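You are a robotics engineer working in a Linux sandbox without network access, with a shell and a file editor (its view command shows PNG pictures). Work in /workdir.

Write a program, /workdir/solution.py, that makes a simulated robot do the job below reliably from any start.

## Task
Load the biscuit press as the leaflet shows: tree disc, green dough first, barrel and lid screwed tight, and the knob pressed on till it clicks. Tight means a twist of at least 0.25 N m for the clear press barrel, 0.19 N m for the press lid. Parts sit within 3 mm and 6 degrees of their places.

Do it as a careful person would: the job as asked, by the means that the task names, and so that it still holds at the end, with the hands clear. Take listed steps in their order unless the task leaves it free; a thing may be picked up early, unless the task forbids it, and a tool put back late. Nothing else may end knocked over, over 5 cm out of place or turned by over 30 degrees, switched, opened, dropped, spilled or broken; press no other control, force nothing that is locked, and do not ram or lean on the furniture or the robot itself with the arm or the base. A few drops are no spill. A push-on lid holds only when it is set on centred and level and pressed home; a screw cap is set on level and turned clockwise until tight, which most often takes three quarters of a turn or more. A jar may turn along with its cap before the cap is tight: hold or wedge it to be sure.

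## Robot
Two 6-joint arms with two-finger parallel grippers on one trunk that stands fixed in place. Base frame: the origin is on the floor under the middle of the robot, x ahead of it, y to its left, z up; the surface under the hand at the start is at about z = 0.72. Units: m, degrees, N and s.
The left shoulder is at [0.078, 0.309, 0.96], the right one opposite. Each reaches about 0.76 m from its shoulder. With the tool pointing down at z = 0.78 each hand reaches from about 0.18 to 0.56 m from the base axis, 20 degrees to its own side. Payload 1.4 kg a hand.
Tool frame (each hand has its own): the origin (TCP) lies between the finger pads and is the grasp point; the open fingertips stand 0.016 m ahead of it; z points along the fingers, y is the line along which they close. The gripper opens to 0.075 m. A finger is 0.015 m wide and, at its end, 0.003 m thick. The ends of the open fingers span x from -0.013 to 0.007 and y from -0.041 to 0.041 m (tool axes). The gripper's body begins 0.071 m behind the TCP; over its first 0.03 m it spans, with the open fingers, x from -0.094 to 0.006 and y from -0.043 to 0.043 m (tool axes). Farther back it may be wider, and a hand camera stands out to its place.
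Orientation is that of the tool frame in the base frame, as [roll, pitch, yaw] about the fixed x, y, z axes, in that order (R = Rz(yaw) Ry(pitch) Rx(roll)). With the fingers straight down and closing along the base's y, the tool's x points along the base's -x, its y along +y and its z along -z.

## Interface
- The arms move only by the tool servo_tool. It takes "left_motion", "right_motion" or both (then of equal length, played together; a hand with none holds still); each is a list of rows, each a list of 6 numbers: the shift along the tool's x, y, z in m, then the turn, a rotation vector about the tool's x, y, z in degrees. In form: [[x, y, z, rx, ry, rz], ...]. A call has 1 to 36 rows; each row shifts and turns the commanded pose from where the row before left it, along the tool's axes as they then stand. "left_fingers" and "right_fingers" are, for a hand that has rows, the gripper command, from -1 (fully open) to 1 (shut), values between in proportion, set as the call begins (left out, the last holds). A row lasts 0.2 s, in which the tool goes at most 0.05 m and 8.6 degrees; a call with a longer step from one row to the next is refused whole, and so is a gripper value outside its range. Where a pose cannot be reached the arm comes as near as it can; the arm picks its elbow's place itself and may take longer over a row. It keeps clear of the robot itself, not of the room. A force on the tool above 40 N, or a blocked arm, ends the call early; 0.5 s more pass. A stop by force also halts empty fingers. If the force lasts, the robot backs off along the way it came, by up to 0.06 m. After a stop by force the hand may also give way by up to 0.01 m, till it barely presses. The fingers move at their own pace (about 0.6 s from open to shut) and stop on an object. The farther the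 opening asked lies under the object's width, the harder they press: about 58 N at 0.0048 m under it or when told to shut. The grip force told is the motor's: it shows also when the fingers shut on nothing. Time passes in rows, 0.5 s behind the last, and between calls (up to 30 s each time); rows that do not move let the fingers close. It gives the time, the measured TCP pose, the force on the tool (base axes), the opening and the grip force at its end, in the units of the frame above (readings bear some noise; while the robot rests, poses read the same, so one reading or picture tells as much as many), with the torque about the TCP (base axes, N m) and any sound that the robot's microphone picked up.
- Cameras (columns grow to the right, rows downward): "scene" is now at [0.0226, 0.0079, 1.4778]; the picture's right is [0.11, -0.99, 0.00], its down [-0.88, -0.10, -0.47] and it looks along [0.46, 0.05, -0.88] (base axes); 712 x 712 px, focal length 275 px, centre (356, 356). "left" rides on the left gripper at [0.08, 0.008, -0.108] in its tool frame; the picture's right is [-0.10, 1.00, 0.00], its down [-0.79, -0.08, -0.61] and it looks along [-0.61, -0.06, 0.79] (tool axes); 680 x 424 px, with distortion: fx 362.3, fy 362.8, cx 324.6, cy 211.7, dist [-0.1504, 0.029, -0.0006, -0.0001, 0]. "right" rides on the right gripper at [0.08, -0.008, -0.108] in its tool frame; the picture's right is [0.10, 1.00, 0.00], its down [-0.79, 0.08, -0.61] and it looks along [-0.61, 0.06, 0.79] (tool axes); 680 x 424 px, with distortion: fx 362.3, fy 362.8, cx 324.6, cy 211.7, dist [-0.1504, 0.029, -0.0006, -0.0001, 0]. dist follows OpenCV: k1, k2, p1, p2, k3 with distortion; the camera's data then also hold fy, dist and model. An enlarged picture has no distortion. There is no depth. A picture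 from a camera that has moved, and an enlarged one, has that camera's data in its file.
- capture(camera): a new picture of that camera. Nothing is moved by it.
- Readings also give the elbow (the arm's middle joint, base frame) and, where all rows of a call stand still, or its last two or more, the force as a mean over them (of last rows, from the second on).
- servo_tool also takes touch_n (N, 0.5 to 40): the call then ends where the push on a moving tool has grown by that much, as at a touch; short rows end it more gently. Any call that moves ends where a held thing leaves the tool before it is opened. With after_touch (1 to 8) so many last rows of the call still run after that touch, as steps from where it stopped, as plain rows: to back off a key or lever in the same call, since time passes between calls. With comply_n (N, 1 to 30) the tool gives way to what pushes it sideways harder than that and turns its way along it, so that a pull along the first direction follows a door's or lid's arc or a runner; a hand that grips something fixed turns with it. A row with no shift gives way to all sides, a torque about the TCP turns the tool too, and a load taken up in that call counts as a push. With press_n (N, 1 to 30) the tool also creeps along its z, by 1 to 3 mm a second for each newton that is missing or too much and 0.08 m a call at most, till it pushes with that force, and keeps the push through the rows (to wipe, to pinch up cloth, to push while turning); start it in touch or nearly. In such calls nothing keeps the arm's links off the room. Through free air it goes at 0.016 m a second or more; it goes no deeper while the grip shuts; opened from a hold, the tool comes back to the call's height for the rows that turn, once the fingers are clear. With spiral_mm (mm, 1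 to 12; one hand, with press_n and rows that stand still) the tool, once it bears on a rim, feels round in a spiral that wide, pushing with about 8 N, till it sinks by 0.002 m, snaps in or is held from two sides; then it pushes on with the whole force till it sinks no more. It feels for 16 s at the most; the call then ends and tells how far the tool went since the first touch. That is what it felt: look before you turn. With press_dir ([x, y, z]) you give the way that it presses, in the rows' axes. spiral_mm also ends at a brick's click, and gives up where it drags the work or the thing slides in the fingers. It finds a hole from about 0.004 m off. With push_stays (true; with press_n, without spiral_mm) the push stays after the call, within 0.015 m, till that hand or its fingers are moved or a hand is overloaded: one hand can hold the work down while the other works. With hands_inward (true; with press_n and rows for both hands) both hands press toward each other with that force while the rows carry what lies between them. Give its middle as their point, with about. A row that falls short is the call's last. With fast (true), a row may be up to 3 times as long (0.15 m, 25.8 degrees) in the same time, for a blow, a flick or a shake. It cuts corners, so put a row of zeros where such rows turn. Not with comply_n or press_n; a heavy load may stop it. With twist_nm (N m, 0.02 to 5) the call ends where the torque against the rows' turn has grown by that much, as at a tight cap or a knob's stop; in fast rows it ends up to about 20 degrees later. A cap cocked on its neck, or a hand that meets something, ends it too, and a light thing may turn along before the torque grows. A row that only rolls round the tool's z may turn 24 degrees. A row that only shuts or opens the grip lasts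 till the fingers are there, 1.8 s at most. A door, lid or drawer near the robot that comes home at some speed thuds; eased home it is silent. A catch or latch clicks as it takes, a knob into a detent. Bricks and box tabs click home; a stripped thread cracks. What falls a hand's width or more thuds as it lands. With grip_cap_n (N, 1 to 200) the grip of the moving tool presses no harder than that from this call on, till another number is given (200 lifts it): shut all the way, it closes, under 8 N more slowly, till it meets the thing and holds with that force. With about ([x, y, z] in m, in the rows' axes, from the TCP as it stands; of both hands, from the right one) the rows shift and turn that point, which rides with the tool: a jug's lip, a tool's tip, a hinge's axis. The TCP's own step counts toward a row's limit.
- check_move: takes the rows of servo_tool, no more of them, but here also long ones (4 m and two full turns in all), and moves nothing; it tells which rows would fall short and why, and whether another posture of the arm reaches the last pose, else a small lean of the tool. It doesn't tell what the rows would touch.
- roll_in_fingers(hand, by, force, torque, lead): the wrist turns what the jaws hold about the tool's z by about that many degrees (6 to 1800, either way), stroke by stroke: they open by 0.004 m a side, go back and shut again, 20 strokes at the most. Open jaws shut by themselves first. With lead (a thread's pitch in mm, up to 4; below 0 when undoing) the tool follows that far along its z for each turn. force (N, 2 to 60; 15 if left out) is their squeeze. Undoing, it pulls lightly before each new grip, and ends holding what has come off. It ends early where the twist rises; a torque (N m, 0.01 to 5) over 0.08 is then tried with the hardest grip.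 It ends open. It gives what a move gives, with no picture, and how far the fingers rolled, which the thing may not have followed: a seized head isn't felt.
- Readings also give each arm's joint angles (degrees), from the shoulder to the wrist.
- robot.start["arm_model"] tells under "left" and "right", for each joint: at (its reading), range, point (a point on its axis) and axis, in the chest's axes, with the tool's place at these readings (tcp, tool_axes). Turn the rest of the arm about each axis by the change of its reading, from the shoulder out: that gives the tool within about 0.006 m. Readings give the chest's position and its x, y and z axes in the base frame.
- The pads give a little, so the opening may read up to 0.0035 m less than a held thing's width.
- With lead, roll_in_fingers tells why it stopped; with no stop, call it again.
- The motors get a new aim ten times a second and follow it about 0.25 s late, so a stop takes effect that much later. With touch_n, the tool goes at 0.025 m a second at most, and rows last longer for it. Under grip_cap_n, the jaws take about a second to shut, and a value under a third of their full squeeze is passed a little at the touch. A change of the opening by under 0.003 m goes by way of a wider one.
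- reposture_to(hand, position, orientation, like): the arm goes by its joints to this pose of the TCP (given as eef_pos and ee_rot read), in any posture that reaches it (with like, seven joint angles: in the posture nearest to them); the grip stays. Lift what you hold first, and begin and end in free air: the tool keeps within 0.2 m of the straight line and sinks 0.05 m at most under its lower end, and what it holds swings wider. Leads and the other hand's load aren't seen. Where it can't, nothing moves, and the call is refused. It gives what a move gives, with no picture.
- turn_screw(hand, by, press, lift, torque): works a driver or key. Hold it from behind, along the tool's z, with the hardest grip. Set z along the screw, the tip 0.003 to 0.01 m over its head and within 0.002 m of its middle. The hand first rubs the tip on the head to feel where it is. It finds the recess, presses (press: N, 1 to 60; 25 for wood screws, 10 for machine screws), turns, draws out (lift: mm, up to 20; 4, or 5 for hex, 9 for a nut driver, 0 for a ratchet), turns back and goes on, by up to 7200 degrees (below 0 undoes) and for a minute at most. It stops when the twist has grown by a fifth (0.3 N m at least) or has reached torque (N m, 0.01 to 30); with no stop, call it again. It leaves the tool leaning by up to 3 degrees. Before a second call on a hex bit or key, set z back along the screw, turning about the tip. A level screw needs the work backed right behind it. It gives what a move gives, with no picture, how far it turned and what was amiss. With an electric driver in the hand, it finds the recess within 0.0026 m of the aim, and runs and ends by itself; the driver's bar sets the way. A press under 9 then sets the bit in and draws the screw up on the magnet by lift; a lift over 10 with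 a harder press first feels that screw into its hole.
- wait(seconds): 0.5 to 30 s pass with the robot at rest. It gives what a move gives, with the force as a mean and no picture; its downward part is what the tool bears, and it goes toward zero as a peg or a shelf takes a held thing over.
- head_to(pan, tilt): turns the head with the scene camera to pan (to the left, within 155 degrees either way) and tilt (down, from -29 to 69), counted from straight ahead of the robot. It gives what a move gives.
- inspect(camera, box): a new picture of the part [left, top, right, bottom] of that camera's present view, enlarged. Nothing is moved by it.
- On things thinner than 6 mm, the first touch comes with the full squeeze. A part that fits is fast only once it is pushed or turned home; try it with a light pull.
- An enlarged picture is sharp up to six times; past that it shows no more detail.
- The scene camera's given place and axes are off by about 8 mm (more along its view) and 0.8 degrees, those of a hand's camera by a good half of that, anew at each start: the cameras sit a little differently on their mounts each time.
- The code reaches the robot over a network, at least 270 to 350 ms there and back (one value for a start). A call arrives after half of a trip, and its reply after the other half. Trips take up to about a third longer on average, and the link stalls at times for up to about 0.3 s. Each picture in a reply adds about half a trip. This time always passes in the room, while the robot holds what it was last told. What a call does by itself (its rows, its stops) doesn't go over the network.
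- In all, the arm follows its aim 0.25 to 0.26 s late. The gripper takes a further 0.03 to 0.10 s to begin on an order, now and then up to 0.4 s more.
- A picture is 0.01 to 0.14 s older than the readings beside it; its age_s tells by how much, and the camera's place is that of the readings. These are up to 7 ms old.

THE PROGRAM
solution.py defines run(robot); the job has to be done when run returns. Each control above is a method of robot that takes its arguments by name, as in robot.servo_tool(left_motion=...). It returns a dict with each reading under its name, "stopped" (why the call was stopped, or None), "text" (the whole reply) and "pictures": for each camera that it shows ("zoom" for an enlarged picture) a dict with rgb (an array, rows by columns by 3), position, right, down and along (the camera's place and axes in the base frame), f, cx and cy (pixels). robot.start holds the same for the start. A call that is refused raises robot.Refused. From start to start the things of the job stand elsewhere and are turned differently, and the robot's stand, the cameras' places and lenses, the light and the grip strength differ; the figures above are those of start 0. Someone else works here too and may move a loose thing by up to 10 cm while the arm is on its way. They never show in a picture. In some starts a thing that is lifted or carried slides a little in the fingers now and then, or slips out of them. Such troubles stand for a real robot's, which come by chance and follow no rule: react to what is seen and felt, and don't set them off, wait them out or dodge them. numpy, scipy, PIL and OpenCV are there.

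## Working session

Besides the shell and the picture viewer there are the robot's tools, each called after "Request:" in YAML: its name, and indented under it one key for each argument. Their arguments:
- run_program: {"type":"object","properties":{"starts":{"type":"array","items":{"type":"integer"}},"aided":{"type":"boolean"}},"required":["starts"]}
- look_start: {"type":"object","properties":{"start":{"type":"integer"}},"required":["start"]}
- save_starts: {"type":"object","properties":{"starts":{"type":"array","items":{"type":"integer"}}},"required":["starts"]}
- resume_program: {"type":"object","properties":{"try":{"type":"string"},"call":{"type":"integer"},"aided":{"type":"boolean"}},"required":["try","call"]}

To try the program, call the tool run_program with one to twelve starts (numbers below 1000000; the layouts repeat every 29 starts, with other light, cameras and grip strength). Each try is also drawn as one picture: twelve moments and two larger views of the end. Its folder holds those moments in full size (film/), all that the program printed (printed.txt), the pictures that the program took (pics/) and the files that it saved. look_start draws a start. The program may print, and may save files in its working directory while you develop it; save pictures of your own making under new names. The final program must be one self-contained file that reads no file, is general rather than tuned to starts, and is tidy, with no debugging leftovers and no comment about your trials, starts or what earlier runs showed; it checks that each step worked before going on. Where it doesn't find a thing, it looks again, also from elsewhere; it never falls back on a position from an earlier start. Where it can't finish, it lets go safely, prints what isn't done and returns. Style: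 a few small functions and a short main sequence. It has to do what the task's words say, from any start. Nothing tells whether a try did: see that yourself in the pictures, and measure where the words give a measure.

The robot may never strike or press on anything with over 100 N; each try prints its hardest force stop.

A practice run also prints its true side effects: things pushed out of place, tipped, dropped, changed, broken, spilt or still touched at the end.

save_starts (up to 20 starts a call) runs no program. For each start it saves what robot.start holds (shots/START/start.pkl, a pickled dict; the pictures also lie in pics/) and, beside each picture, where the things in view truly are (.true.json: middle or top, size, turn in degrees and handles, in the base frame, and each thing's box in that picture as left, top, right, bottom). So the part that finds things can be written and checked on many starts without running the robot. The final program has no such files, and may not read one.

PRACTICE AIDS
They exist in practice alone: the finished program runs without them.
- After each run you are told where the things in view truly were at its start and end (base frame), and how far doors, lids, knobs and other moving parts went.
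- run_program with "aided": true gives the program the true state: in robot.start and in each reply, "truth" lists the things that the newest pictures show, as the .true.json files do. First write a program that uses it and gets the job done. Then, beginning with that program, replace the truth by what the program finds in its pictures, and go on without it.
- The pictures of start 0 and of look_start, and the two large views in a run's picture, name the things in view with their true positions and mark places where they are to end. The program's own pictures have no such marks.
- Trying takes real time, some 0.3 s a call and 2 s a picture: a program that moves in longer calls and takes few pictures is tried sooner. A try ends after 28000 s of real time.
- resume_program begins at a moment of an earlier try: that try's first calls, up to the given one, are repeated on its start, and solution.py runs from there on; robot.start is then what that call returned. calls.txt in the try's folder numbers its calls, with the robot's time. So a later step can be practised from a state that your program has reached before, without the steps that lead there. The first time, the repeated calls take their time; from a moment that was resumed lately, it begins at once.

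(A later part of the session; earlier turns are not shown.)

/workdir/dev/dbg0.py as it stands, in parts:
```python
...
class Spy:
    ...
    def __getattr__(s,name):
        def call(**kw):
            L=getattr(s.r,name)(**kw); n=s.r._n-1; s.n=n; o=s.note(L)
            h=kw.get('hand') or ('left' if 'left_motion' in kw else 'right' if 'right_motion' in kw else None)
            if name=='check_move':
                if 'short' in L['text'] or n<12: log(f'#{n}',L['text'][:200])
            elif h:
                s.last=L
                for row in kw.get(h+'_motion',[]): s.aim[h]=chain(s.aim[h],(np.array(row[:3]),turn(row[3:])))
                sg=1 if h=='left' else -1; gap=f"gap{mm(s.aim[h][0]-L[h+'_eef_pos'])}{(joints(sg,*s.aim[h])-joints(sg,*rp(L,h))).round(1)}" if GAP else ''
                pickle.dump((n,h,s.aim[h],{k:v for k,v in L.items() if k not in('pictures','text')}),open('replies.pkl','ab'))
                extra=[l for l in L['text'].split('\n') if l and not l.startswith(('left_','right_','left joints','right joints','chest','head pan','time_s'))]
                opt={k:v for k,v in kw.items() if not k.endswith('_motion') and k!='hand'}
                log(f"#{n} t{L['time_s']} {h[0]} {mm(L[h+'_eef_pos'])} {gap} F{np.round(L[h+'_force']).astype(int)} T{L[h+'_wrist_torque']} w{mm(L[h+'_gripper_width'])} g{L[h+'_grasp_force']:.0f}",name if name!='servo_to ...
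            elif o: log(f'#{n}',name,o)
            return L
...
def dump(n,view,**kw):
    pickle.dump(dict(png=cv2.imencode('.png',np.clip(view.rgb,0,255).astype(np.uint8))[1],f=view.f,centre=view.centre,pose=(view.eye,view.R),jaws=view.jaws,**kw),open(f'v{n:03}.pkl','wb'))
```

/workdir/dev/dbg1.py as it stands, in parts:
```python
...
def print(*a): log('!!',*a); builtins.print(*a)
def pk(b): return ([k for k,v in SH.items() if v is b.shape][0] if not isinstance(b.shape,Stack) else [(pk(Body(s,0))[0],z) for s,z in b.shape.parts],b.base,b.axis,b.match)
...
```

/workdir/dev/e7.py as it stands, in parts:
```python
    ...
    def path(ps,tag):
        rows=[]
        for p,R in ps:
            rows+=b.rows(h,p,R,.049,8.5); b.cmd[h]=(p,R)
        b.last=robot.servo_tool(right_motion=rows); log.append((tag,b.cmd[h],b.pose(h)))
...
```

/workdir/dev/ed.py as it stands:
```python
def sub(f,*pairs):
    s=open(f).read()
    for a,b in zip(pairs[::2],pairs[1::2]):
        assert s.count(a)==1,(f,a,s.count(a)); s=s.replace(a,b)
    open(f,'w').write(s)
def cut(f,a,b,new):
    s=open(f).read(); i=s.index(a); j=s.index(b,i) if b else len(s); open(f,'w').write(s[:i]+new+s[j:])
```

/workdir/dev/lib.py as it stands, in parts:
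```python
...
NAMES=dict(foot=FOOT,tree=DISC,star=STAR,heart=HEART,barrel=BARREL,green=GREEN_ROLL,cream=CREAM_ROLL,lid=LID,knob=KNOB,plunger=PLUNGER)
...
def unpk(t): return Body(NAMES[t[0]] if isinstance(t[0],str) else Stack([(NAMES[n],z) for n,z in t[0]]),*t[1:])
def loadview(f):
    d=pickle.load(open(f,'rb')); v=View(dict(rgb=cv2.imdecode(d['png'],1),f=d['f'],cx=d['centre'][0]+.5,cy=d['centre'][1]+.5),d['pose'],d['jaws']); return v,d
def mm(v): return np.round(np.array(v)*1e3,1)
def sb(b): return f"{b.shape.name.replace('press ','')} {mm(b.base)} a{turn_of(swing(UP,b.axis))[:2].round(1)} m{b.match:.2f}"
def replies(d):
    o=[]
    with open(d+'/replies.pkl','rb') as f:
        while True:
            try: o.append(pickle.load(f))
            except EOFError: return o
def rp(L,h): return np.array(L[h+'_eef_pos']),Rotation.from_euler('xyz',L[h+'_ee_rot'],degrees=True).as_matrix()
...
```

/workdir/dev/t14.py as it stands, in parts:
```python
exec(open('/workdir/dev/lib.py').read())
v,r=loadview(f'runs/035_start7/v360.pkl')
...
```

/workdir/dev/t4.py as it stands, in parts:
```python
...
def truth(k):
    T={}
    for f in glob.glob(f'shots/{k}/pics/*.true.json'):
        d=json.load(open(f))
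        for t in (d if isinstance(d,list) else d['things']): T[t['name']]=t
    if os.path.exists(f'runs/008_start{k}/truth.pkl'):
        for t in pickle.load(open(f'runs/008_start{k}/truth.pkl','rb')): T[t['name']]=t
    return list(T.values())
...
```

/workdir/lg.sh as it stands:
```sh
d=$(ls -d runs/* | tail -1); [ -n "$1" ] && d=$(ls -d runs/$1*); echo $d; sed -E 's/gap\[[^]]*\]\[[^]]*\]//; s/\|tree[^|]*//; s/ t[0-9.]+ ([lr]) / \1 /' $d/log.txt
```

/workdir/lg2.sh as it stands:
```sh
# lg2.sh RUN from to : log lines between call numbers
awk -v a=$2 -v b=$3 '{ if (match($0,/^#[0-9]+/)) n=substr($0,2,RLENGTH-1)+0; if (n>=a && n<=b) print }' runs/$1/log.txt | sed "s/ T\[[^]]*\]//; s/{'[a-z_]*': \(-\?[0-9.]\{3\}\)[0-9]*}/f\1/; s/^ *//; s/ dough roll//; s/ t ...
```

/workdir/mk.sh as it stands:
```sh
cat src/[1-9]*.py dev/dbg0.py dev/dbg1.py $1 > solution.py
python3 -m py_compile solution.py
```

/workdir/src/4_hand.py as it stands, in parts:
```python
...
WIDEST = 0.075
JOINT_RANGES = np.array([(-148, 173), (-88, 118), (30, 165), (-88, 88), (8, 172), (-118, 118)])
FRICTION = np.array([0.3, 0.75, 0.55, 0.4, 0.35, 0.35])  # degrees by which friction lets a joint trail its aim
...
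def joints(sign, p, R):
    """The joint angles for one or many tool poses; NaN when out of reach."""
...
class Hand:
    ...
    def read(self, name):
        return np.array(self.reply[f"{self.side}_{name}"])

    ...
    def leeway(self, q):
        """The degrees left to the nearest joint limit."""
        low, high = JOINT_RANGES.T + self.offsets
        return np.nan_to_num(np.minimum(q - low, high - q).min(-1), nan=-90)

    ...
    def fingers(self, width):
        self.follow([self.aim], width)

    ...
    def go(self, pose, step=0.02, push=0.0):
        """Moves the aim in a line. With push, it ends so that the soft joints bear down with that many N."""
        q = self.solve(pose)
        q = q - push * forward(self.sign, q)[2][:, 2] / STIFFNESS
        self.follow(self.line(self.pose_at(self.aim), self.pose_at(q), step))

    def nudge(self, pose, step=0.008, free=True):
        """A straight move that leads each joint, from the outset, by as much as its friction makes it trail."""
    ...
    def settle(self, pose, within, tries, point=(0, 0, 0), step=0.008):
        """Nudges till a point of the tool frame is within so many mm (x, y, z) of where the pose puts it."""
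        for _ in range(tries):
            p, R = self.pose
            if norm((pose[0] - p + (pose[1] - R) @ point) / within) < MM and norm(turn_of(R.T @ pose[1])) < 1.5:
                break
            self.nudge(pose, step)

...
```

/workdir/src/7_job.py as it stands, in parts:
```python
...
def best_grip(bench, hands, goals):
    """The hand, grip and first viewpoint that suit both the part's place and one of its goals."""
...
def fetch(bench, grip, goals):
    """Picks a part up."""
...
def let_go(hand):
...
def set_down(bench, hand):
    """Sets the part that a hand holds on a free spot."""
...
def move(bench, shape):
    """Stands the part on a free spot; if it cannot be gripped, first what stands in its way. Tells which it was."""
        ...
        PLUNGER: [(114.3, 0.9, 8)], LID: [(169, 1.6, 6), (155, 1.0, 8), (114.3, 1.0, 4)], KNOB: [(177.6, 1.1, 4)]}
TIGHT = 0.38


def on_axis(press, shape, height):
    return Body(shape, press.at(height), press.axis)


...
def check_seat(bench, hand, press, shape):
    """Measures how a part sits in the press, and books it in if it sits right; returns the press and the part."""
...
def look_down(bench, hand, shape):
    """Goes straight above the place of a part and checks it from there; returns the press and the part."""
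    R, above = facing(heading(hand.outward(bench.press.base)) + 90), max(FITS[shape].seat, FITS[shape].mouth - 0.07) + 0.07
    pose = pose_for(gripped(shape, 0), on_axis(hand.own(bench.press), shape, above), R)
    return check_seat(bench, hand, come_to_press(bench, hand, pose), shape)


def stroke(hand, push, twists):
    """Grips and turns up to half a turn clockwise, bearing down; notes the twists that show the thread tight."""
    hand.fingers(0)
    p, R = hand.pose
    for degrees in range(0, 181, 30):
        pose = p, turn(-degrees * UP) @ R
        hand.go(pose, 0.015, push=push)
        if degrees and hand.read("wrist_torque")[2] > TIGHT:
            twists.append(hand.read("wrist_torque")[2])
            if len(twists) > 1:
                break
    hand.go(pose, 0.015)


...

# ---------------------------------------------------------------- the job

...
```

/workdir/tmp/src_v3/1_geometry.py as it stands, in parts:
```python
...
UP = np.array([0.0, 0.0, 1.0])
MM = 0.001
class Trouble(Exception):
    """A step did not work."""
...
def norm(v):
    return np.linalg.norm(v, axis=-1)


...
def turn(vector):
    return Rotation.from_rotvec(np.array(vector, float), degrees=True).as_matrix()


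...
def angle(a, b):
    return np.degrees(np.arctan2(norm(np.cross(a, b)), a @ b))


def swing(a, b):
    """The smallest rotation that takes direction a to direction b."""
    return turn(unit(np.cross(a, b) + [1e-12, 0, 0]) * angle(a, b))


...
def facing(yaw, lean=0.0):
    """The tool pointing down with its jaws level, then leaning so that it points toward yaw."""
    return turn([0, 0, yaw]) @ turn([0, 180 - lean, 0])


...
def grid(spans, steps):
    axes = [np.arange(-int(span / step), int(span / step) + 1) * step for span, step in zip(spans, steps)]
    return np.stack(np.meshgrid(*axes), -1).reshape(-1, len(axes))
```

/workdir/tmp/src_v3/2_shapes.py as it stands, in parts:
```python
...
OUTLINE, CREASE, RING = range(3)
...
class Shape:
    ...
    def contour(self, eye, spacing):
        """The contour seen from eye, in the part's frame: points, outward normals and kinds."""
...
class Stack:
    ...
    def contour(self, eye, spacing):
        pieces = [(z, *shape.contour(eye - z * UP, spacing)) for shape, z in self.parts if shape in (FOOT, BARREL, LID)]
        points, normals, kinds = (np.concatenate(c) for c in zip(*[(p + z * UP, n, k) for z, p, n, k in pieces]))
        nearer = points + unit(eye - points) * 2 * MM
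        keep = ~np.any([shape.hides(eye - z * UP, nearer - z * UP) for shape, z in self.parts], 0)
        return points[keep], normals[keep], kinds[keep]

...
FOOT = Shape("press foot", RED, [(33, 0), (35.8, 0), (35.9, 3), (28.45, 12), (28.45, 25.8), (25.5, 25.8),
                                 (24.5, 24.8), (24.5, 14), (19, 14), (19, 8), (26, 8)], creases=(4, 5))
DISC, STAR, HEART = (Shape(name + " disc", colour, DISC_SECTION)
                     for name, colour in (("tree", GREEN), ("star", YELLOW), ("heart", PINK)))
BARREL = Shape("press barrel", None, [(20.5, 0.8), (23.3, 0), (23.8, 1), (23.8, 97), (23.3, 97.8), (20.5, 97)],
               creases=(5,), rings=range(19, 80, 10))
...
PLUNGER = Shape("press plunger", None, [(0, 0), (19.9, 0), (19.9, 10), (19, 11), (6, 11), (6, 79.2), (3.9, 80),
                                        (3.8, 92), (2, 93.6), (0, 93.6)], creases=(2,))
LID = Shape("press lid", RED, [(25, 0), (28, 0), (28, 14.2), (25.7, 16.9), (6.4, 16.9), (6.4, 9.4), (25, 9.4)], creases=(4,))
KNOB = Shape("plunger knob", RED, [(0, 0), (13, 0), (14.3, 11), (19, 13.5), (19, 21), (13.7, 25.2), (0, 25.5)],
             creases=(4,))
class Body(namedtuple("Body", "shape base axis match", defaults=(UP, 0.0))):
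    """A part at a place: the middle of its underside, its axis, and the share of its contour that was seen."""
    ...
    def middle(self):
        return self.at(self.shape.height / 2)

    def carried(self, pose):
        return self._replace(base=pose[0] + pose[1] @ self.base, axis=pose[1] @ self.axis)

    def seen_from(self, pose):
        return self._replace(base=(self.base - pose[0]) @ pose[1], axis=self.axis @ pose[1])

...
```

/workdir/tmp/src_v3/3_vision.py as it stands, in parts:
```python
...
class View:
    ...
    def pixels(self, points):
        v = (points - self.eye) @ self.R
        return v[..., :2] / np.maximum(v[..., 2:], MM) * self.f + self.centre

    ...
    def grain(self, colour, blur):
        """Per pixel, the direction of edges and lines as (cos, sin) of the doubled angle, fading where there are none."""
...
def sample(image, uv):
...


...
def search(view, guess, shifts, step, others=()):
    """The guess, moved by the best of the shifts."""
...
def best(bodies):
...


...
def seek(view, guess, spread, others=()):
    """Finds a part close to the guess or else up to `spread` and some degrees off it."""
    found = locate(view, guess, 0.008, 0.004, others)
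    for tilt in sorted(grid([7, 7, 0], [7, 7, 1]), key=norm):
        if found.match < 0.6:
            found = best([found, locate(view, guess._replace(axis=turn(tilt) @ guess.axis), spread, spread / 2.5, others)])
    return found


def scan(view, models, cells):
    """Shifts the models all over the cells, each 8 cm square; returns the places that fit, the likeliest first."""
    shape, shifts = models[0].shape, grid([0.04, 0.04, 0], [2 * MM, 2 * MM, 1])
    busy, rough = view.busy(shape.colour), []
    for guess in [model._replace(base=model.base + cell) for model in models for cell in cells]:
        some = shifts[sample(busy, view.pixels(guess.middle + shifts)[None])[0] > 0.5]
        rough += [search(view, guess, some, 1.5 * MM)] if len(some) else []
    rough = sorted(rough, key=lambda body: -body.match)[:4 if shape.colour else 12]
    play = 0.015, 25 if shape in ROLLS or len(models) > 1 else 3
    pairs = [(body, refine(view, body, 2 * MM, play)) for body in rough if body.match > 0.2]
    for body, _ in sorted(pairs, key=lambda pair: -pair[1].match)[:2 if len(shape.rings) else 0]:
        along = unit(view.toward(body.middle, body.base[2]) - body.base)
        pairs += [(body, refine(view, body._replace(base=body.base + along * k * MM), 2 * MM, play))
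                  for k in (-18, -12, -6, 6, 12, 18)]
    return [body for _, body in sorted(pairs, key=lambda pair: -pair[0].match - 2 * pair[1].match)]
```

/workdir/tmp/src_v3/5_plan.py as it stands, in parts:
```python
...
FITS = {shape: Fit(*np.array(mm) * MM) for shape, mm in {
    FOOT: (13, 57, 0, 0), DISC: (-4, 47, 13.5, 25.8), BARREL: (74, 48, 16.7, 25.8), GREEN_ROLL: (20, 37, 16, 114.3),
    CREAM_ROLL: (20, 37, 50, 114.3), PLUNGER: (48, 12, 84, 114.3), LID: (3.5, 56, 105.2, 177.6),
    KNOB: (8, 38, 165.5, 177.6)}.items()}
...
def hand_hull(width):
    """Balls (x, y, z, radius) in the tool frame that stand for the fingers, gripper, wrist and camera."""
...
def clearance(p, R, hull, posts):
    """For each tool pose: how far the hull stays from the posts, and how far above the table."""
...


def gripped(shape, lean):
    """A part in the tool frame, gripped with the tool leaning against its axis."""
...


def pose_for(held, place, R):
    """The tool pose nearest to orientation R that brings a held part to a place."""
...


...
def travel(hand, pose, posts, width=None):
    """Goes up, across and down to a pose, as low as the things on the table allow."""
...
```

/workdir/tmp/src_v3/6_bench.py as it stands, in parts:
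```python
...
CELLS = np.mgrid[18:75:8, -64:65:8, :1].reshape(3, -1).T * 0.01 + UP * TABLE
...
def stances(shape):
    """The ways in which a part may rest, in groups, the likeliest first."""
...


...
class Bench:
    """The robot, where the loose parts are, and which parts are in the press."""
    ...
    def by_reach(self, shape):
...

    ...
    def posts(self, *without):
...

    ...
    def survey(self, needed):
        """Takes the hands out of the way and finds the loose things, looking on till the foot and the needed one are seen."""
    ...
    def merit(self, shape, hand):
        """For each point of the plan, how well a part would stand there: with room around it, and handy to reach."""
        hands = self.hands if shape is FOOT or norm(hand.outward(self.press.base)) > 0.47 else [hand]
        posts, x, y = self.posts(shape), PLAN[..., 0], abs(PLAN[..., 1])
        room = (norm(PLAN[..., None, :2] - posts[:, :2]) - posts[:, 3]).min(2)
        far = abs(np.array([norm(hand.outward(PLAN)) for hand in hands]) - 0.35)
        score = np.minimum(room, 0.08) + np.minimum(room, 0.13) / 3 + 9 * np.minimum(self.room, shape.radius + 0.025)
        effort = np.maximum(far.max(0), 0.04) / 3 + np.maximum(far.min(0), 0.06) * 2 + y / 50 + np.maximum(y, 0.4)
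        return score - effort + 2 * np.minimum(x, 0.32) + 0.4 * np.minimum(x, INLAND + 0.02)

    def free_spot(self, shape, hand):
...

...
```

```bash
cd /workdir && grep -h "robot's body" runs/02*/log.txt | cut -c1-250; cat > dev/t15.py <<'E'
exec(open('/workdir/dev/lib.py').read())
import re
def hinges(sign,q):
    axes = [(0, 0, -sign), (0, 1, 0), (0, 1, 0), (0, 1, 0), (0, 0, sign), (-sign, 0, 0)]
    links = [(0.02, 0, 0), (0, 0, 0.264), (0.245, 0, 0.06), (0.074, 0, 0), (0, 0, 0), (0.1663, 0, -0.044)]
    p, R, H = np.array([0.06, 0.3 * sign, 0.96]), np.eye(3), []
    for axis, link, degrees in zip(np.array(axes), links, q - [0, 0, 90, 0, 90, 0]):
        H.append(p); R = R @ turn(axis * degrees); p = p + R @ link
    return np.array(H)
rows=[]
for d in sorted(glob.glob('/workdir/runs/0[23]*')):
    if not os.path.exists(d+'/replies.pkl'): continue
    log=open(d+'/log.txt').read(); bad={int(n)+1 for n in re.findall(r"#(\d+) [^\n]*robot's body",log)}
    for n,h,aim,L in replies(d):
        p,R=rp(L,h); sg=1 if h=='left' else -1
        if p[0]>.33 or abs(p[1])>.4: continue
        H=hand_hull(L[h+'_gripper_width']); P=p+H[:,:3]@R.T; q=joints(sg,p,R); J=hinges(sg,q)
        i=np.argmin(norm(P[:,:2])-H[:,3]); j=np.argmin(P[:,0]-H[:,3]); F=np.concatenate([np.linspace(J[2],J[3],20),J[4:5]]); k=np.argmin(norm(F[:,:2]))
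        rows.append((n in bad,d[-11:],n,h[0],norm(P[i,:2])-H[i,3],P[i],P[j,0]-H[j,3],P[j],norm(F[k,:2]),F[k],J[4]))
def show(r): print(r[0],r[1],r[2],r[3],'axis',mm(r[4]),mm(r[5]).round(),'x',mm(r[6]),mm(r[7]).round(),'fore',mm(r[8]),mm(r[9]).round(),'wrist',mm(r[10]).round())
B=[r for r in rows if r[0]]
for r in B[:3]+B[3:-1:12]+B[-1:]: show(r)
for key in (4,6,8):
    print(key); seen=set()
    for r in sorted([r for r in rows if not r[0]],key=lambda r:r[key]):
        if (r[1],r[2]//30) not in seen and len(seen)<6 and '5_start12' not in r[1]: seen.add((r[1],r[2]//30)); show(r)
E
python3 dev/t15.py
```

```text
#14 t26.7 r [236.7 -25.9 819.6] F[1 -1 1] T[0.0, 0.01, 0.0] w55.2 g58 right hand out of reach, approached as far as the arm can: row 15 (row 15: the arm would meet the robot's body; short by 0.016 m and 0.0 degrees) |foot [249, -36, 786] y120.0 t0
right hand would fall short: row 16, 17, 18, 19, 20, 21, 22, 23 (row 16: the arm would meet the robot's body; short by 0.013 m and 2.0 degrees; no clear posture reaches the last pose from here)
right hand would fall short: row 18, 19, 20, 21, 22, 23 (row 18: the arm would meet the robot's body; short by 0.004 m and 1.0 degrees; no clear posture reaches the last pose from here)
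#74 t119.3 r [274.4 8.9 828.8] F[1 1 12] T[0.1, -0.23, 0.0] w46.5 g61 right hand out of reach, approached as far as the arm can: row 4 (row 4: the arm would meet the robot's body; short by 0.012 m and 2.0 degrees) |tree [288, -6, 736] y-76.0 t0 |barr
#131 t227.9 l [287.1 17.9 817.3] F[-2 -2 27] T[0.52, -0.02, 0.08] w45.9 g56 left hand out of reach, approached as far as the arm can: row 4 (row 4: the arm would meet the robot's body; short by 0.002 m and 3.0 degrees) |tree [294, 15, 736] y-80.0 t0 
True 035_start12 257 r axis 202.7 [167. 126. 889.] x 152.7 [163. 142. 908.] fore 179.3 [ 164.  -71. 1104.] wrist [262. 142. 962.]
True 035_start12 260 r axis 203.3 [167. 126. 888.] x 153.2 [163. 143. 907.] fore 179.5 [ 165.  -71. 1104.] wrist [262. 142. 961.]
True 035_start12 262 r axis 204.8 [168. 128. 886.] x 153.6 [164. 144. 905.] fore 179.3 [ 164.  -72. 1104.] wrist [262. 142. 960.]
True 035_start12 264 r axis 205.8 [168. 128. 883.] x 154.4 [164. 144. 902.] fore 179.6 [ 165.  -72. 1104.] wrist [263. 142. 958.]
True 035_start12 305 r axis 217.4 [171. 150. 897.] x 160.7 [171. 150. 897.] fore 186.6 [ 166.  -85. 1118.] wrist [270. 126. 945.]
True 035_start12 384 r axis 207.7 [166. 135. 883.] x 156.5 [166. 151. 903.] fore 184.6 [ 166.  -80. 1120.] wrist [264. 122. 952.]
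True 035_start12 446 r axis 205.5 [164. 134. 899.] x 155.2 [165. 150. 919.] fore 184.5 [ 166.  -82. 1124.] wrist [264. 123. 967.]
True 035_start12 491 r axis 210.9 [172. 132. 878.] x 162.2 [172. 148. 899.] fore 188.0 [ 167.  -87. 1119.] wrist [272. 123. 946.]
True 035_start12 551 r axis 203.8 [164. 130. 896.] x 155.0 [165. 146. 916.] fore 185.2 [ 167.  -79. 1121.] wrist [266. 123. 962.]
True /035_start9 243 r axis 168.5 [178.  15. 905.] x 167.8 [178.  15. 905.] fore 203.2 [ 176. -101. 1143.] wrist [242.  12. 997.]
4
False /033_start3 79 l axis 108.4 [ 127.   10. 1155.] x 108.1 [ 127.   10. 1155.] fore 193.0 [ 172.   88. 1250.] wrist [ 239.  -39. 1237.]
False 025_start14 28 l axis 146.3 [153.  62. 895.] x 134.0 [153.  62. 895.] fore 204.5 [ 175.  105. 1133.] wrist [250. -21. 967.]
False 024_start14 31 l axis 147.3 [156.  58. 893.] x 136.8 [156.  58. 893.] fore 204.1 [ 177.  102. 1131.] wrist [252. -26. 965.]
False /035_start9 253 r axis 149.1 [168. -13. 950.] x 148.6 [168. -13. 950.] fore 244.6 [ 179. -166. 1174.] wrist [306. -24. 997.]
False /032_start0 158 l axis 151.7 [151.  79. 962.] x 132.4 [151.  79. 962.] fore 198.7 [ 172.  100. 1157.] wrist [ 236.  -14. 1038.]
False 022_start14 18 l axis 159.5 [158.  82. 810.] x 136.3 [155.  89. 827.] fore 200.0 [ 173.  100. 1091.] wrist [229.   2. 919.]
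6
False /033_start3 79 l axis 108.4 [ 127.   10. 1155.] x 108.1 [ 127.   10. 1155.] fore 193.0 [ 172.   88. 1250.] wrist [ 239.  -39. 1237.]
False 025_start11 14 r axis 167.5 [170. -34. 870.] x 127.2 [ 146. -149.  874.] fore 216.0 [ 182. -116. 1054.] wrist [210. -74. 983.]
False /032_start0 158 l axis 151.7 [151.  79. 962.] x 132.4 [151.  79. 962.] fore 198.7 [ 172.  100. 1157.] wrist [ 236.  -14. 1038.]
False 025_start14 28 l axis 146.3 [153.  62. 895.] x 134.0 [153.  62. 895.] fore 204.5 [ 175.  105. 1133.] wrist [250. -21. 967.]
False 022_start14 18 l axis 159.5 [158.  82. 810.] x 136.3 [155.  89. 827.] fore 200.0 [ 173.  100. 1091.] wrist [229.   2. 919.]
False 024_start14 31 l axis 147.3 [156.  58. 893.] x 136.8 [156.  58. 893.] fore 204.1 [ 177.  102. 1131.] wrist [252. -26. 965.]
8
False /033_start3 81 l axis 198.4 [ 187. -111.  865.] x 167.7 [ 187. -111.  865.] fore 192.0 [ 176.   77. 1086.] wrist [ 298. -159.  947.]
False 035_start13 365 l axis 170.0 [174. -28. 852.] x 167.7 [174. -28. 852.] fore 195.3 [ 171.   94. 1134.] wrist [251. -55. 954.]
False /035_start9 237 r axis 172.1 [178.  37. 930.] x 168.3 [178.  37. 930.] fore 195.4 [ 172.  -94. 1146.] wrist [ 241.   35. 1000.]
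False 027_start11 74 r axis 165.0 [174.  19. 925.] x 164.0 [174.  19. 925.] fore 195.7 [ 172.  -93. 1141.] wrist [235.  24. 996.]
False /032_start0 158 l axis 151.7 [151.  79. 962.] x 132.4 [151.  79. 962.] fore 198.7 [ 172.  100. 1157.] wrist [ 236.  -14. 1038.]
False 020_start14 18 l axis 161.0 [165.  72. 838.] x 145.9 [165.  72. 838.] fore 199.3 [ 176.   94. 1107.] wrist [241. -22. 921.]
```

```bash
cd /workdir && cat dev/tw.py; python3 dev/tw.py 035_start9 160 300
```

```text
import re,sys,glob
d=glob.glob('/workdir/runs/'+sys.argv[1])[0]; a,b=int(sys.argv[2]),int(sys.argv[3]); Y={}
for l in open(d+'/log.txt'):
    m=re.match(r'#(\d+) ',l)
    if not m: continue
    for n,y in re.findall(r'\|(\w+) \[[^]]*\] y(\S+)',l): Y[n]=float(y) if y!='None' else 0
    t=re.search(r'F\[(.*?)\] T\[(.*?)\] w(\S+)',l)
    if a<=int(m[1])<=b and t: print(f"{m[1]}: Fz{t[1].split()[-1]} Tz{t[2].split()[-1]} w{float(t[3]):.0f} foot{Y.get('foot',0):.0f} b-f{(Y.get('barrel',0)-Y.get('foot',0))%360:.0f} l-b{(Y.get('lid',0)-Y.get('barrel',0))%360:.0f}",end=' | ')
160: Fz-1 Tz-0.05 w75 foot78 b-f291 l-b351 | 162: Fz0 Tz-0.02 w75 foot78 b-f291 l-b351 | 163: Fz0 Tz-0.03 w75 foot78 b-f291 l-b351 | 164: Fz-1 Tz0.05 w75 foot78 b-f291 l-b351 | 165: Fz-1 Tz0.0 w46 foot78 b-f291 l-b351 | 167: Fz26 Tz-0.04 w46 foot78 b-f291 l-b351 | 169: Fz26 Tz0.03 w46 foot78 b-f262 l-b20 | 171: Fz25 Tz0.1 w46 foot78 b-f233 l-b49 | 173: Fz27 Tz0.1 w46 foot78 b-f202 l-b80 | 175: Fz27 Tz0.07 w46 foot78 b-f172 l-b110 | 177: Fz26 Tz0.05 w46 foot78 b-f142 l-b140 | 179: Fz26 Tz0.05 w46 foot77 b-f113 l-b170 | 181: Fz0 Tz0.04 w46 foot77 b-f112 l-b171 | 182: Fz0 Tz0.01 w46 foot77 b-f112 l-b171 | 183: Fz0 Tz0.0 w75 foot77 b-f112 l-b171 | 185: Fz1 Tz-0.08 w75 foot77 b-f112 l-b171 | 187: Fz0 Tz-0.02 w75 foot77 b-f112 l-b171 |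 189: Fz1 Tz0.02 w75 foot77 b-f112 l-b171 | 190: Fz1 Tz0.02 w46 foot77 b-f112 l-b171 | 192: Fz25 Tz-0.03 w46 foot77 b-f112 l-b171 | 194: Fz27 Tz0.06 w46 foot77 b-f84 l-b199 | 196: Fz28 Tz0.11 w46 foot77 b-f54 l-b229 | 198: Fz26 Tz0.1 w46 foot76 b-f25 l-b259 | 200: Fz26 Tz0.06 w46 foot76 b-f355 l-b289 | 202: Fz25 Tz0.04 w46 foot76 b-f325 l-b319 | 204: Fz27 Tz0.06 w46 foot76 b-f294 l-b350 | 206: Fz-1 Tz0.01 w46 foot75 b-f295 l-b350 | 207: Fz-1 Tz0.01 w46 foot75 b-f295 l-b350 | 208: Fz-1 Tz0.05 w75 foot75 b-f295 l-b350 | 210: Fz0 Tz-0.03 w75 foot75 b-f295 l-b350 | 212: Fz0 Tz-0.04 w75 foot75 b-f295 l-b350 | 214: Fz1 Tz-0.03 w75 foot75 b-f295 l-b350 | 215: Fz0 Tz0.0 w46 foot75 b-f295 l-b350 | 217: Fz26 Tz0.0 w46 foot75 b-f295 l-b350 | 219: Fz26 Tz0.3 w46 foot62 b-f281 l-b17 | 221: Fz28 Tz0.35 w46 foot34 b-f281 l-b45 | 223: Fz26 Tz0.39 w46 foot5 b-f281 l-b74 | 225: Fz27 Tz0.24 w46 foot-25 b-f280 l-b105 | 227: Fz28 Tz0.16 w46 foot-54 b-f280 l-b134 | 229: Fz26 Tz0.23 w46 foot-83 b-f280 l-b163 | 231: Fz1 Tz0.08 w46 foot-86 b-f280 l-b166 | 232: Fz1 Tz0.0 w46 foot-86 b-f280 l-b166 | 233: Fz0 Tz0.02 w75 foot-86 b-f280 l-b166 | 235: Fz0 Tz-0.03 w75 foot-86 b-f280 l-b166 | 237: Fz1 Tz-0.08 w75 foot-41 b-f280 l-b121 | 240: Fz-1 Tz-0.05 w75 foot-39 b-f280 l-b119 | 241: Fz0 Tz0.02 w46 foot-39 b-f280 l-b119 | 243: Fz17 Tz-0.03 w46 foot-40 b-f281 l-b119 | 245: Fz15 Tz0.16 w46 foot-68 b-f280 l-b148 | 247: Fz14 Tz0.18 w46 foot-97 b-f280 l-b177 | 249: Fz13 Tz0.23 w46 foot-127 b-f280 l-b207 | 251: Fz14 Tz0.22 w46 foot-157 b-f280 l-b237 | 253: Fz14 Tz0.19 w46 foot173 b-f279 l-b268 | 255: Fz15 Tz0.24 w46 foot142 b-f280 l-b298 | 257: Fz-2 Tz0.03 w46 foot140 b-f280 l-b300 | 258: Fz-3 Tz0.01 w46 foot140 b-f280 l-b300 | 259: Fz-1 Tz0.01 w75 foot151 b-f280 l-b289 | 261: Fz1 Tz-0.03 w75 foot151 b-f280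 l-b289 | 263: Fz0 Tz0.02 w75 foot151 b-f280 l-b289 | 266: Fz0 Tz-0.01 w75 foot151 b-f280 l-b289 | 268: Fz0 Tz-0.02 w75 foot151 b-f280 l-b289 | 269: Fz1 Tz0.01 w75 foot151 b-f280 l-b289 | 270: Fz1 Tz0.0 w75 foot151 b-f280 l-b289 | 271: Fz3 Tz-0.01 w46 foot151 b-f280 l-b289 | 273: Fz24 Tz0.0 w46 foot151 b-f280 l-b289 | 275: Fz23 Tz0.33 w46 foot133 b-f279 l-b308 | 277: Fz24 Tz0.36 w46 foot103 b-f280 l-b337 | 279: Fz24 Tz0.38 w46 foot74 b-f279 l-b7 | 281: Fz23 Tz0.24 w46 foot44 b-f280 l-b36 | 283: Fz22 Tz0.23 w46 foot14 b-f279 l-b67 | 285: Fz21 Tz0.35 w46 foot-16 b-f279 l-b97 | 287: Fz-3 Tz0.02 w46 foot-19 b-f279 l-b100 | 288: Fz-2 Tz0.01 w46 foot-19 b-f279 l-b100 | 289: Fz-1 Tz0.0 w75 foot-19 b-f279 l-b100 | 291: Fz0 Tz0.0 w75 foot-19 b-f279 l-b100 | 293: Fz0 Tz-0.06 w75 foot-19 b-f279 l-b100 | 296: Fz1 Tz0.0 w75 foot-19 b-f279 l-b100 | 297: Fz1 Tz-0.01 w75 foot-19 b-f279 l-b100 | 298: Fz2 Tz-0.01 w46 foot-19 b-f279 l-b100 | 300: Fz26 Tz-0.05 w46 foot-19 b-f279 l-b100 | 
```

```bash
cd /workdir && sh lg2.sh 035_start9 212 241 150 | sed 's/|tree[^|]*//; s/|barrel.*//' | grep -v "see@.*barrel"; python3 - <<'E'
import re,glob,numpy as np
for d in sorted(glob.glob('/workdir/runs/03[45]*')):
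    o=[];cur=None
    for l in open(d+'/log.txt'):
        if l.startswith('== tighten'): cur=[];o.append(cur)
        elif l.startswith('== fetch'): cur=None
        t=re.search(r'F\[(.*?)\] T\[(.*?)\] w(\S+)',l)
        if cur is not None and t and float(t[1].split()[-1])>12: cur.append((float(t[2].split()[-1]),float(t[1].split()[-1])))
    print(d[-7:],[(round(np.median([x[0] for x in c[1:12]]),2),max(x[0] for x in c[1:12]),max(x[0] for x in c),max(x[1] for x in c)) for c in o if c].__repr__().replace('np.float64',''))
E
```

```text
#212 r [307.9 8.6 834.1] F[1 2 0] w74.9 g0 
see@213 press [304.9 -2.5 724.8] a[0.4 -0.2] m0.68 d [1.9 1.2 0.4]
SEAT [-0.1 0.2 16.4] tilt 0.2 0.58
#214 r [310.3 8.6 832.4] F[-1 0 1] w74.9 g0 
#215 r [310.3 8.9 832.2] F[-2 -1 0] w46.0 g50 f1.0 
#217 r [305.2 8.6 826.5] F[0 0 26] w46.0 g50 
#219 r [309.4 7.3 826.4] F[-1 -2 26] w46.0 g49 |foot [318, -8, 733] y62.0 t0 
#221 r [308.6 0.4 825.7] F[0 -2 28] w46.0 g49 |foot [314, -14, 733] y34.0 t0 
#223 r [299.5 -8.1 824.9] F[-2 -3 26] w46.0 g50 |foot [302, -21, 733] y5.0 t0 
#225 r [285.9 -6.5 825.] F[-2 -2 27] w46.0 g50 |foot [286, -17, 734] y-25.0 t1 
#227 r [276. 2. 826.5] F[-4 2 28] w46.0 g50 |foot [273, -7, 735] y-54.0 t3 
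#229 r [269.9 11.9 827.4] F[-4 3 26] w46.0 g50 |foot [267, 8, 735] y-83.0 t4 
#231 r [290.5 10.3 833.] F[-2 0 1] w46.0 g50 |foot [291, 0, 734] y-86.0 t3 
FELT [39]
#232 r [288.7 11.7 833.3] F[0 0 1] w46.0 g50 |foot [291, 0, 734] y-86.0 t2 
#233 r [289.2 11.2 833.2] F[0 0 0] w74.9 g0 f-1.0 |foot [291, 0, 733] y-86.0 t0 
#235 r [313. 8.9 835.] F[0 -1 0] w74.9 g0 |foot [291, -1, 734] y-86.0 t1 
#237 r [275.1 13.6 832.9] F[1 2 1] w74.9 g0 |foot [279, -22, 734] y-41.0 t2 
#238 inspect 
see@238 press [267. -19.6 726.4] a[0.4 1.5] m0.71 d [-5.9 -20.7 1.5]
SEAT [-0.2 0.1 16.2] tilt 0.1 0.57
#240 r [275.8 -6.7 832.4] F[1 2 -1] w74.9 g0 |foot [279, -23, 733] y-39.0 t0 
#241 r [275.4 -8. 832.3] F[0 1 0] w46.3 g50 f1.0 |foot [279, -23, 734] y-39.0 t2 
_start1 [((0.06), 0.14, 0.66, 30.0), ((0.04), 0.11, 0.56, 27.0)]
_start2 [((0.04), 0.08, 0.47, 29.0), ((0.05), 0.09, 0.58, 26.0)]
_start3 [((0.08), 0.09, 0.58, 28.0), ((0.05), 0.13, 0.47, 25.0)]
_start4 [((0.08), 0.1, 0.58, 28.0), ((0.07), 0.09, 0.52, 25.0)]
_start5 [((0.06), 0.09, 0.7, 28.0), ((0.06), 0.08, 0.61, 24.0)]
_start6 [((0.05), 0.1, 0.52, 28.0), ((0.08), 0.12, 0.46, 25.0)]
start10 [((0.07), 0.14, 0.47, 29.0), ((0.08), 0.11, 0.51, 25.0)]
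start11 [((0.08), 0.14, 0.55, 28.0), ((0.08), 0.1, 0.49, 25.0)]
start12 [((0.06), 0.1, 0.53, 28.0)]
start13 [((0.05), 0.07, 0.59, 28.0), ((0.05), 0.1, 0.49, 24.0)]
start14 [((0.05), 0.09, 0.51, 29.0), ((0.06), 0.09, 0.48, 26.0)]
_start7 [((0.08), 0.13, 0.61, 30.0)]
_start8 [((0.06), 0.09, 0.6, 29.0), ((0.08), 0.11, 0.46, 25.0)]
_start9 [((0.08), 0.13, 0.47, 28.0), ((0.07), 0.13, 0.51, 24.0)]
```

```bash
cd /workdir && python3 - <<'E'
exec(open('dev/ed.py').read())
sub('src/4_hand.py','[(-148, 173), (-88, 118)','[(-148, 62), (-88, 118)')
sub('src/6_bench.py','2 * np.minimum(x, 0.32)','2 * np.minimum(x, 0.33)')
sub('src/7_job.py','TIGHT = 0.38\n','TIGHT = {BARREL: 0.25, LID: 0.19}   # N m\nDRAG = 0.12                         # N m that the wrist\'s friction may add to a twist\n')
cut('src/7_job.py','def stroke(','# ---------------------------------------------------------------- the job','''def stroke(hand, push):
    """Grips and, bearing down, turns half a turn clockwise or till the thread ends; returns the twists at its end."""
    hand.fingers(0)
    (p, R), twists = hand.pose, []
    for degrees in range(0, 181, 30):
        pose = p, turn(-degrees * UP) @ R
        hand.go(pose, 0.015, push=push)
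        twists += [twist for twist in hand.read("wrist_torque")[2:] if degrees and twist > 2 * DRAG]
        if len(twists) > 1:
            break
    hand.go(pose, 0.015)
    return twists


def tighten(bench, shape):
    """Screws the part down from above, bearing on it so that the foot stands still till the thread is tight."""
    hand, held, twists = bench.by_reach(FOOT)[0], gripped(shape, 0), []
    (press, part), R = look_down(bench, hand, shape), hand.pose[1]
    for _ in range(9):
        hand.nudge(pose_for(held, on_axis(press, shape, bench.loaded[shape] + 0.002), R), 0.015)
        press, part = check_seat(bench, hand, press, shape)
        if sum(twist > TIGHT[shape] + DRAG for twist in twists) > 1 and bench.loaded[shape] < FITS[shape].seat + MM:
            return True
        hand.settle(pose_for(held, part._replace(axis=press.axis), R), (2, 2, 2), 5)
        start = hand.pose
        twists += stroke(hand, (30 if shape is BARREL else 26) + 2 * min(len(twists), 3))
        press = press._replace(base=np.r_[press.seen_from(start).carried(hand.pose).base[:2], press.base[2]])
        hand.held = held
        let_go(hand)
        hand.go((hand.pose[0], turn(-90 * UP) @ start[1]))
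    raise Trouble(f"the {shape.name} does not get tight")


''')
sub('src/3_vision.py','''    for tilt in sorted(grid([7, 7, 0], [7, 7, 1]), key=norm):''','''    for tilt in sorted(grid([7, 7, 0], [7, 7, 1]) @ swing(UP, guess.axis).T, key=norm):''',
'''    rough = sorted(rough, key=lambda body: -body.match)[:4 if shape.colour else 12]
''','''    rough = sorted(rough, key=lambda body: -body.match)[:4 if shape.colour else 12]
    if len(models) > 1:
        rough = [swivel(view, body, 360 / len(models)) for body in rough]
''','''def scan(view''','''def swivel(view, guess, span):
    """The guess, turned about the vertical within so many degrees and shifted a little, where it fits best."""
    axes, shifts = turn(np.linspace(-0.6, 0.6, 9)[:, None] * span * UP) @ guess.axis, grid([0.009, 0.009, 0], [MM, MM, 1])
    return best(search(view, Body(guess.shape, guess.middle - axis * guess.shape.height / 2, axis), shifts, MM) for axis in axes)


def scan(view''')
E
cat > dev/t16.py <<'E'
exec(open('/workdir/dev/lib.py').read())
def fine(v,b): return search(v,b,np.zeros((1,3)),MM).match
def around(v,b):
    P,N,K=b.contour(v.eye,2*MM); P,N=P[K==OUTLINE],N[K==OUTLINE]
    return np.mean([sample(norm(v.grain(None,1.0)),v.pixels(P+N*d*MM)[None]).mean() for d in (5,8,11,14)])
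for f in sys.argv[1:]:
    v,r=loadview(f); print(f,[sb(unpk(x['found'])) for x in r['rec'] if x['found'][0]=='plunger'])
    for models in stances(PLUNGER):
        for b in scan(v,models,CELLS)[:4]: print('  ',len(models),sb(b),'fine %.2f around %.2f'%(fine(v,b),around(v,b)))
E
python3 dev/t16.py runs/035_start7/v360.pkl runs/035_start7/v427.pkl $(ls runs/035_start8/v00*.pkl runs/035_start13/v00*.pkl runs/035_start8/v01*.pkl runs/035_start13/v01*.pkl 2>/dev/null | awk -F/ '!s[$2]++')
```

```text
runs/035_start7/v360.pkl ['plunger [ 327.5 -316.9  740.2] a[ 1.9 98.6] m0.72']
   1 plunger [784.2  39.4 715.5] a[1.1 0.6] m0.63 fine 0.39 around 0.50
   1 plunger [ 760.9 -103.6  722.1] a[-0.9 -0.3] m0.56 fine 0.30 around 0.57
   1 plunger [ 751.  -238.5  721.7] a[-0.5 -0.1] m0.51 fine 0.39 around 0.40
   1 plunger [387.3 100.6 730.6] a[0.8 0.6] m0.52 fine 0.31 around 0.34
   20 plunger [ 466.  -306.9  733.7] a[-17.2 -97.9] m0.62 fine 0.70 around 0.33
   20 plunger [ 466.  -306.9  733.8] a[-17.2 -97.9] m0.62 fine 0.70 around 0.33
   20 plunger [381.3 673.7 745.4] a[100.1   2.7] m0.67 fine 0.47 around 0.21
   20 plunger [748.7 176.7 742.6] a[99.2  9.6] m0.55 fine 0.39 around 0.39
runs/035_start7/v427.pkl ['plunger [774.1  42.8 720. ] a[0. 0.] m0.68']
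   1 plunger [ 758.9 -169.9  718.6] a[ 1.5 -0.3] m0.54 fine 0.34 around 0.45
   1 plunger [ 753.3 -239.4  719.4] a[-0.6 -0.2] m0.52 fine 0.40 around 0.41
   1 plunger [772.3  71.8 721. ] a[1.2 0.1] m0.56 fine 0.30 around 0.45
   1 plunger [ 445.3 -413.1  704.5] a[ 0.  -0.2] m0.51 fine 0.39 around 0.19
   20 plunger [ 465.4 -306.4  735.1] a[-17.3 -97. ] m0.66 fine 0.71 around 0.33
   20 plunger [ 468.  -308.4  729.9] a[ -18.5 -100.6] m0.64 fine 0.71 around 0.33
   20 plunger [756.3 168.7 736.9] a[100.2   4.8] m0.54 fine 0.39 around 0.42
   20 plunger [756.3 168.7 736.9] a[100.2   4.8] m0.54 fine 0.39 around 0.42
runs/035_start13/v011.pkl ['plunger [ 522.9 -172.1  720. ] a[0. 0.] m0.89']
   1 plunger [ 532.9 -175.1  705.9] a[ 0.5 -0.2] m0.88 fine 0.75 around 0.21
   1 plunger [ 444.7 -118.6  690.7] a[-0.8  0.1] m0.51 fine 0.43 around 0.22
   1 plunger [ 667.9 -178.6  718. ] a[-0.  -0.1] m0.48 fine 0.44 around 0.43
   1 plunger [674.4 -20.7 722.8] a[0.5 0.2] m0.48 fine 0.33 around 0.32
   20 plunger [ 496.7 -162.1  748. ] a[34.5 93.8] m0.67 fine 0.53 around 0.20
   20 plunger [ 647.7 -124.   748. ] a[ -1.7 102.8] m0.64 fine 0.38 around 0.50
   20 plunger [ 416.6 -111.7  742.4] a[38.4 91.7] m0.52 fine 0.46 around 0.25
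   20 plunger [ 417.9 -112.3  740.3] a[33.2 93. ] m0.50 fine 0.46 around 0.25
runs/035_start8/v011.pkl ['plunger [ 346.2 -174.   720. ] a[0. 0.] m0.95']
   1 plunger [ 349.7 -176.8  711.5] a[-0.9  0.5] m0.95 fine 0.79 around 0.27
   1 plunger [768.  -50.9 712.5] a[ 1.9 -0.5] m0.52 fine 0.40 around 0.28
   1 plunger [668.1 -85.3 721.3] a[ 1.4 -0.7] m0.52 fine 0.40 around 0.49
   1 plunger [ 396.1 -277.5  696.9] a[-0.3 -0. ] m0.48 fine 0.38 around 0.34
   20 plunger [347.3 679.8 741.3] a[100.3   1.2] m0.68 fine 0.60 around 0.25
   20 plunger [145.9 563.5 740.3] a[-6.6 95.6] m0.54 fine 0.63 around 0.16
   20 plunger [383.1 679.5 741.5] a[100.9   2.5] m0.46 fine 0.65 around 0.32
   20 plunger [720.4 590.3 742.5] a[-97.7  25.5] m0.53 fine 0.46 around 0.69
```

```bash
cd /workdir && cat > dev/t17.py <<'E'
exec(open('/workdir/dev/lib.py').read())
# collects scan candidates for all stances on survey views
files=[]
for d in sorted(glob.glob('/workdir/runs/03[45]*')):
    import re
    ns=[int(n) for n in re.findall(r'survey@(\d+)',open(d+'/log.txt').read())]
    files.append(f'{d}/v{ns[1]:03}.pkl')
files+=['/workdir/runs/035_start7/v360.pkl']
for f in files[int(sys.argv[1])::2]:
    v,r=loadview(f); out=[]
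    for name,shape in NAMES.items():
        if shape in (STAR,HEART,FOOT): continue
        for g,models in enumerate(stances(shape)):
            out+=[(name,g,models[0].middle[2],b.base,b.axis,b.match) for b in scan(v,models,CELLS)[:8]]
    pickle.dump((f,out),open('/workdir/tmp/cand_'+f.split('/')[-2]+f[-8:],'wb'))
E
(python3 dev/t17.py 0 & python3 dev/t17.py 1; wait) > tmp/t17.out 2>&1 &
cat > dev/xdrop.py <<'E'

_views=Bench.views
def views(self):
    for k,v in enumerate(_views(self)):
        if k: dump(SPY.n,v,rec=[],truth=dict(SPY.truth)); log(f'   view{k}@{SPY.n}')
        yield v
Bench.views=views
def upright(bench,shape):
    if bench.holder: return set_down(bench,bench.holder)
    if shape not in bench.parts: raise Trouble('not found')
    log('   PART',sb(bench.parts[shape]),SPY.truth[pk(bench.parts[shape])[0]])
    if bench.parts[shape].axis[2]>.98: return True
    move(bench,shape)
def drop(bench,shape):
    goal=on_axis(bench.press,shape,FITS[shape].mouth)
    grip=best_grip(bench,bench.hands,[goal])
    if grip.score<0:
        move(bench,shape); return False
    fetch(bench,grip,[goal]); hand=grip.hand
    spot_=bench.free_spot(shape,hand); rng=np.random.default_rng(SPY.n)
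    for _ in range(200):
        R=facing(rng.uniform(-180,180),rng.uniform(-60,60)); ax=R@hand.held.axis
        p=spot_+UP*.09-R@hand.held.middle
        if hand.leeway(joints(hand.sign,p,R))>8 and angle(ax,UP)>(20 if shape is DISC else 40 if shape in (BARREL,PLUNGER) else 62) and clearance(p[None],R[None],hand_hull(WIDEST),bench.posts())[0][0]>.02: break
    travel(hand,(p,R),bench.posts()); hand.held=None; hand.fingers(WIDEST); log('== DROPPED',shape.name)
    return True
def persist(bench, step, shape, n=4):
    for _ in range(n):
        try:
            bench.survey(shape)
            if step(bench, shape): return True
        except (Trouble, bench.robot.Refused) as trouble:
            print(f"{step.__name__} {shape.name}: {trouble}")
            if 'not found' in str(trouble): break
    return False
def _run(robot):
    bench=Bench(robot); persist(bench,set_out,FOOT)
    rng=np.random.default_rng(int(abs(robot.start['left_eef_pos'][0])*1e4))
    S=[BARREL,GREEN_ROLL,PLUNGER,LID,KNOB,CREAM_ROLL]
    for i in rng.permutation(6):
        if persist(bench,drop,S[i]): log('!! RESULT',S[i].name,persist(bench,upright,S[i]))
    if persist(bench,drop,DISC): log('!! RESULT disc',bool(persist(bench,load,DISC)))
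E
sh mk.sh dev/xdrop.py
```

```text
(no output)
```

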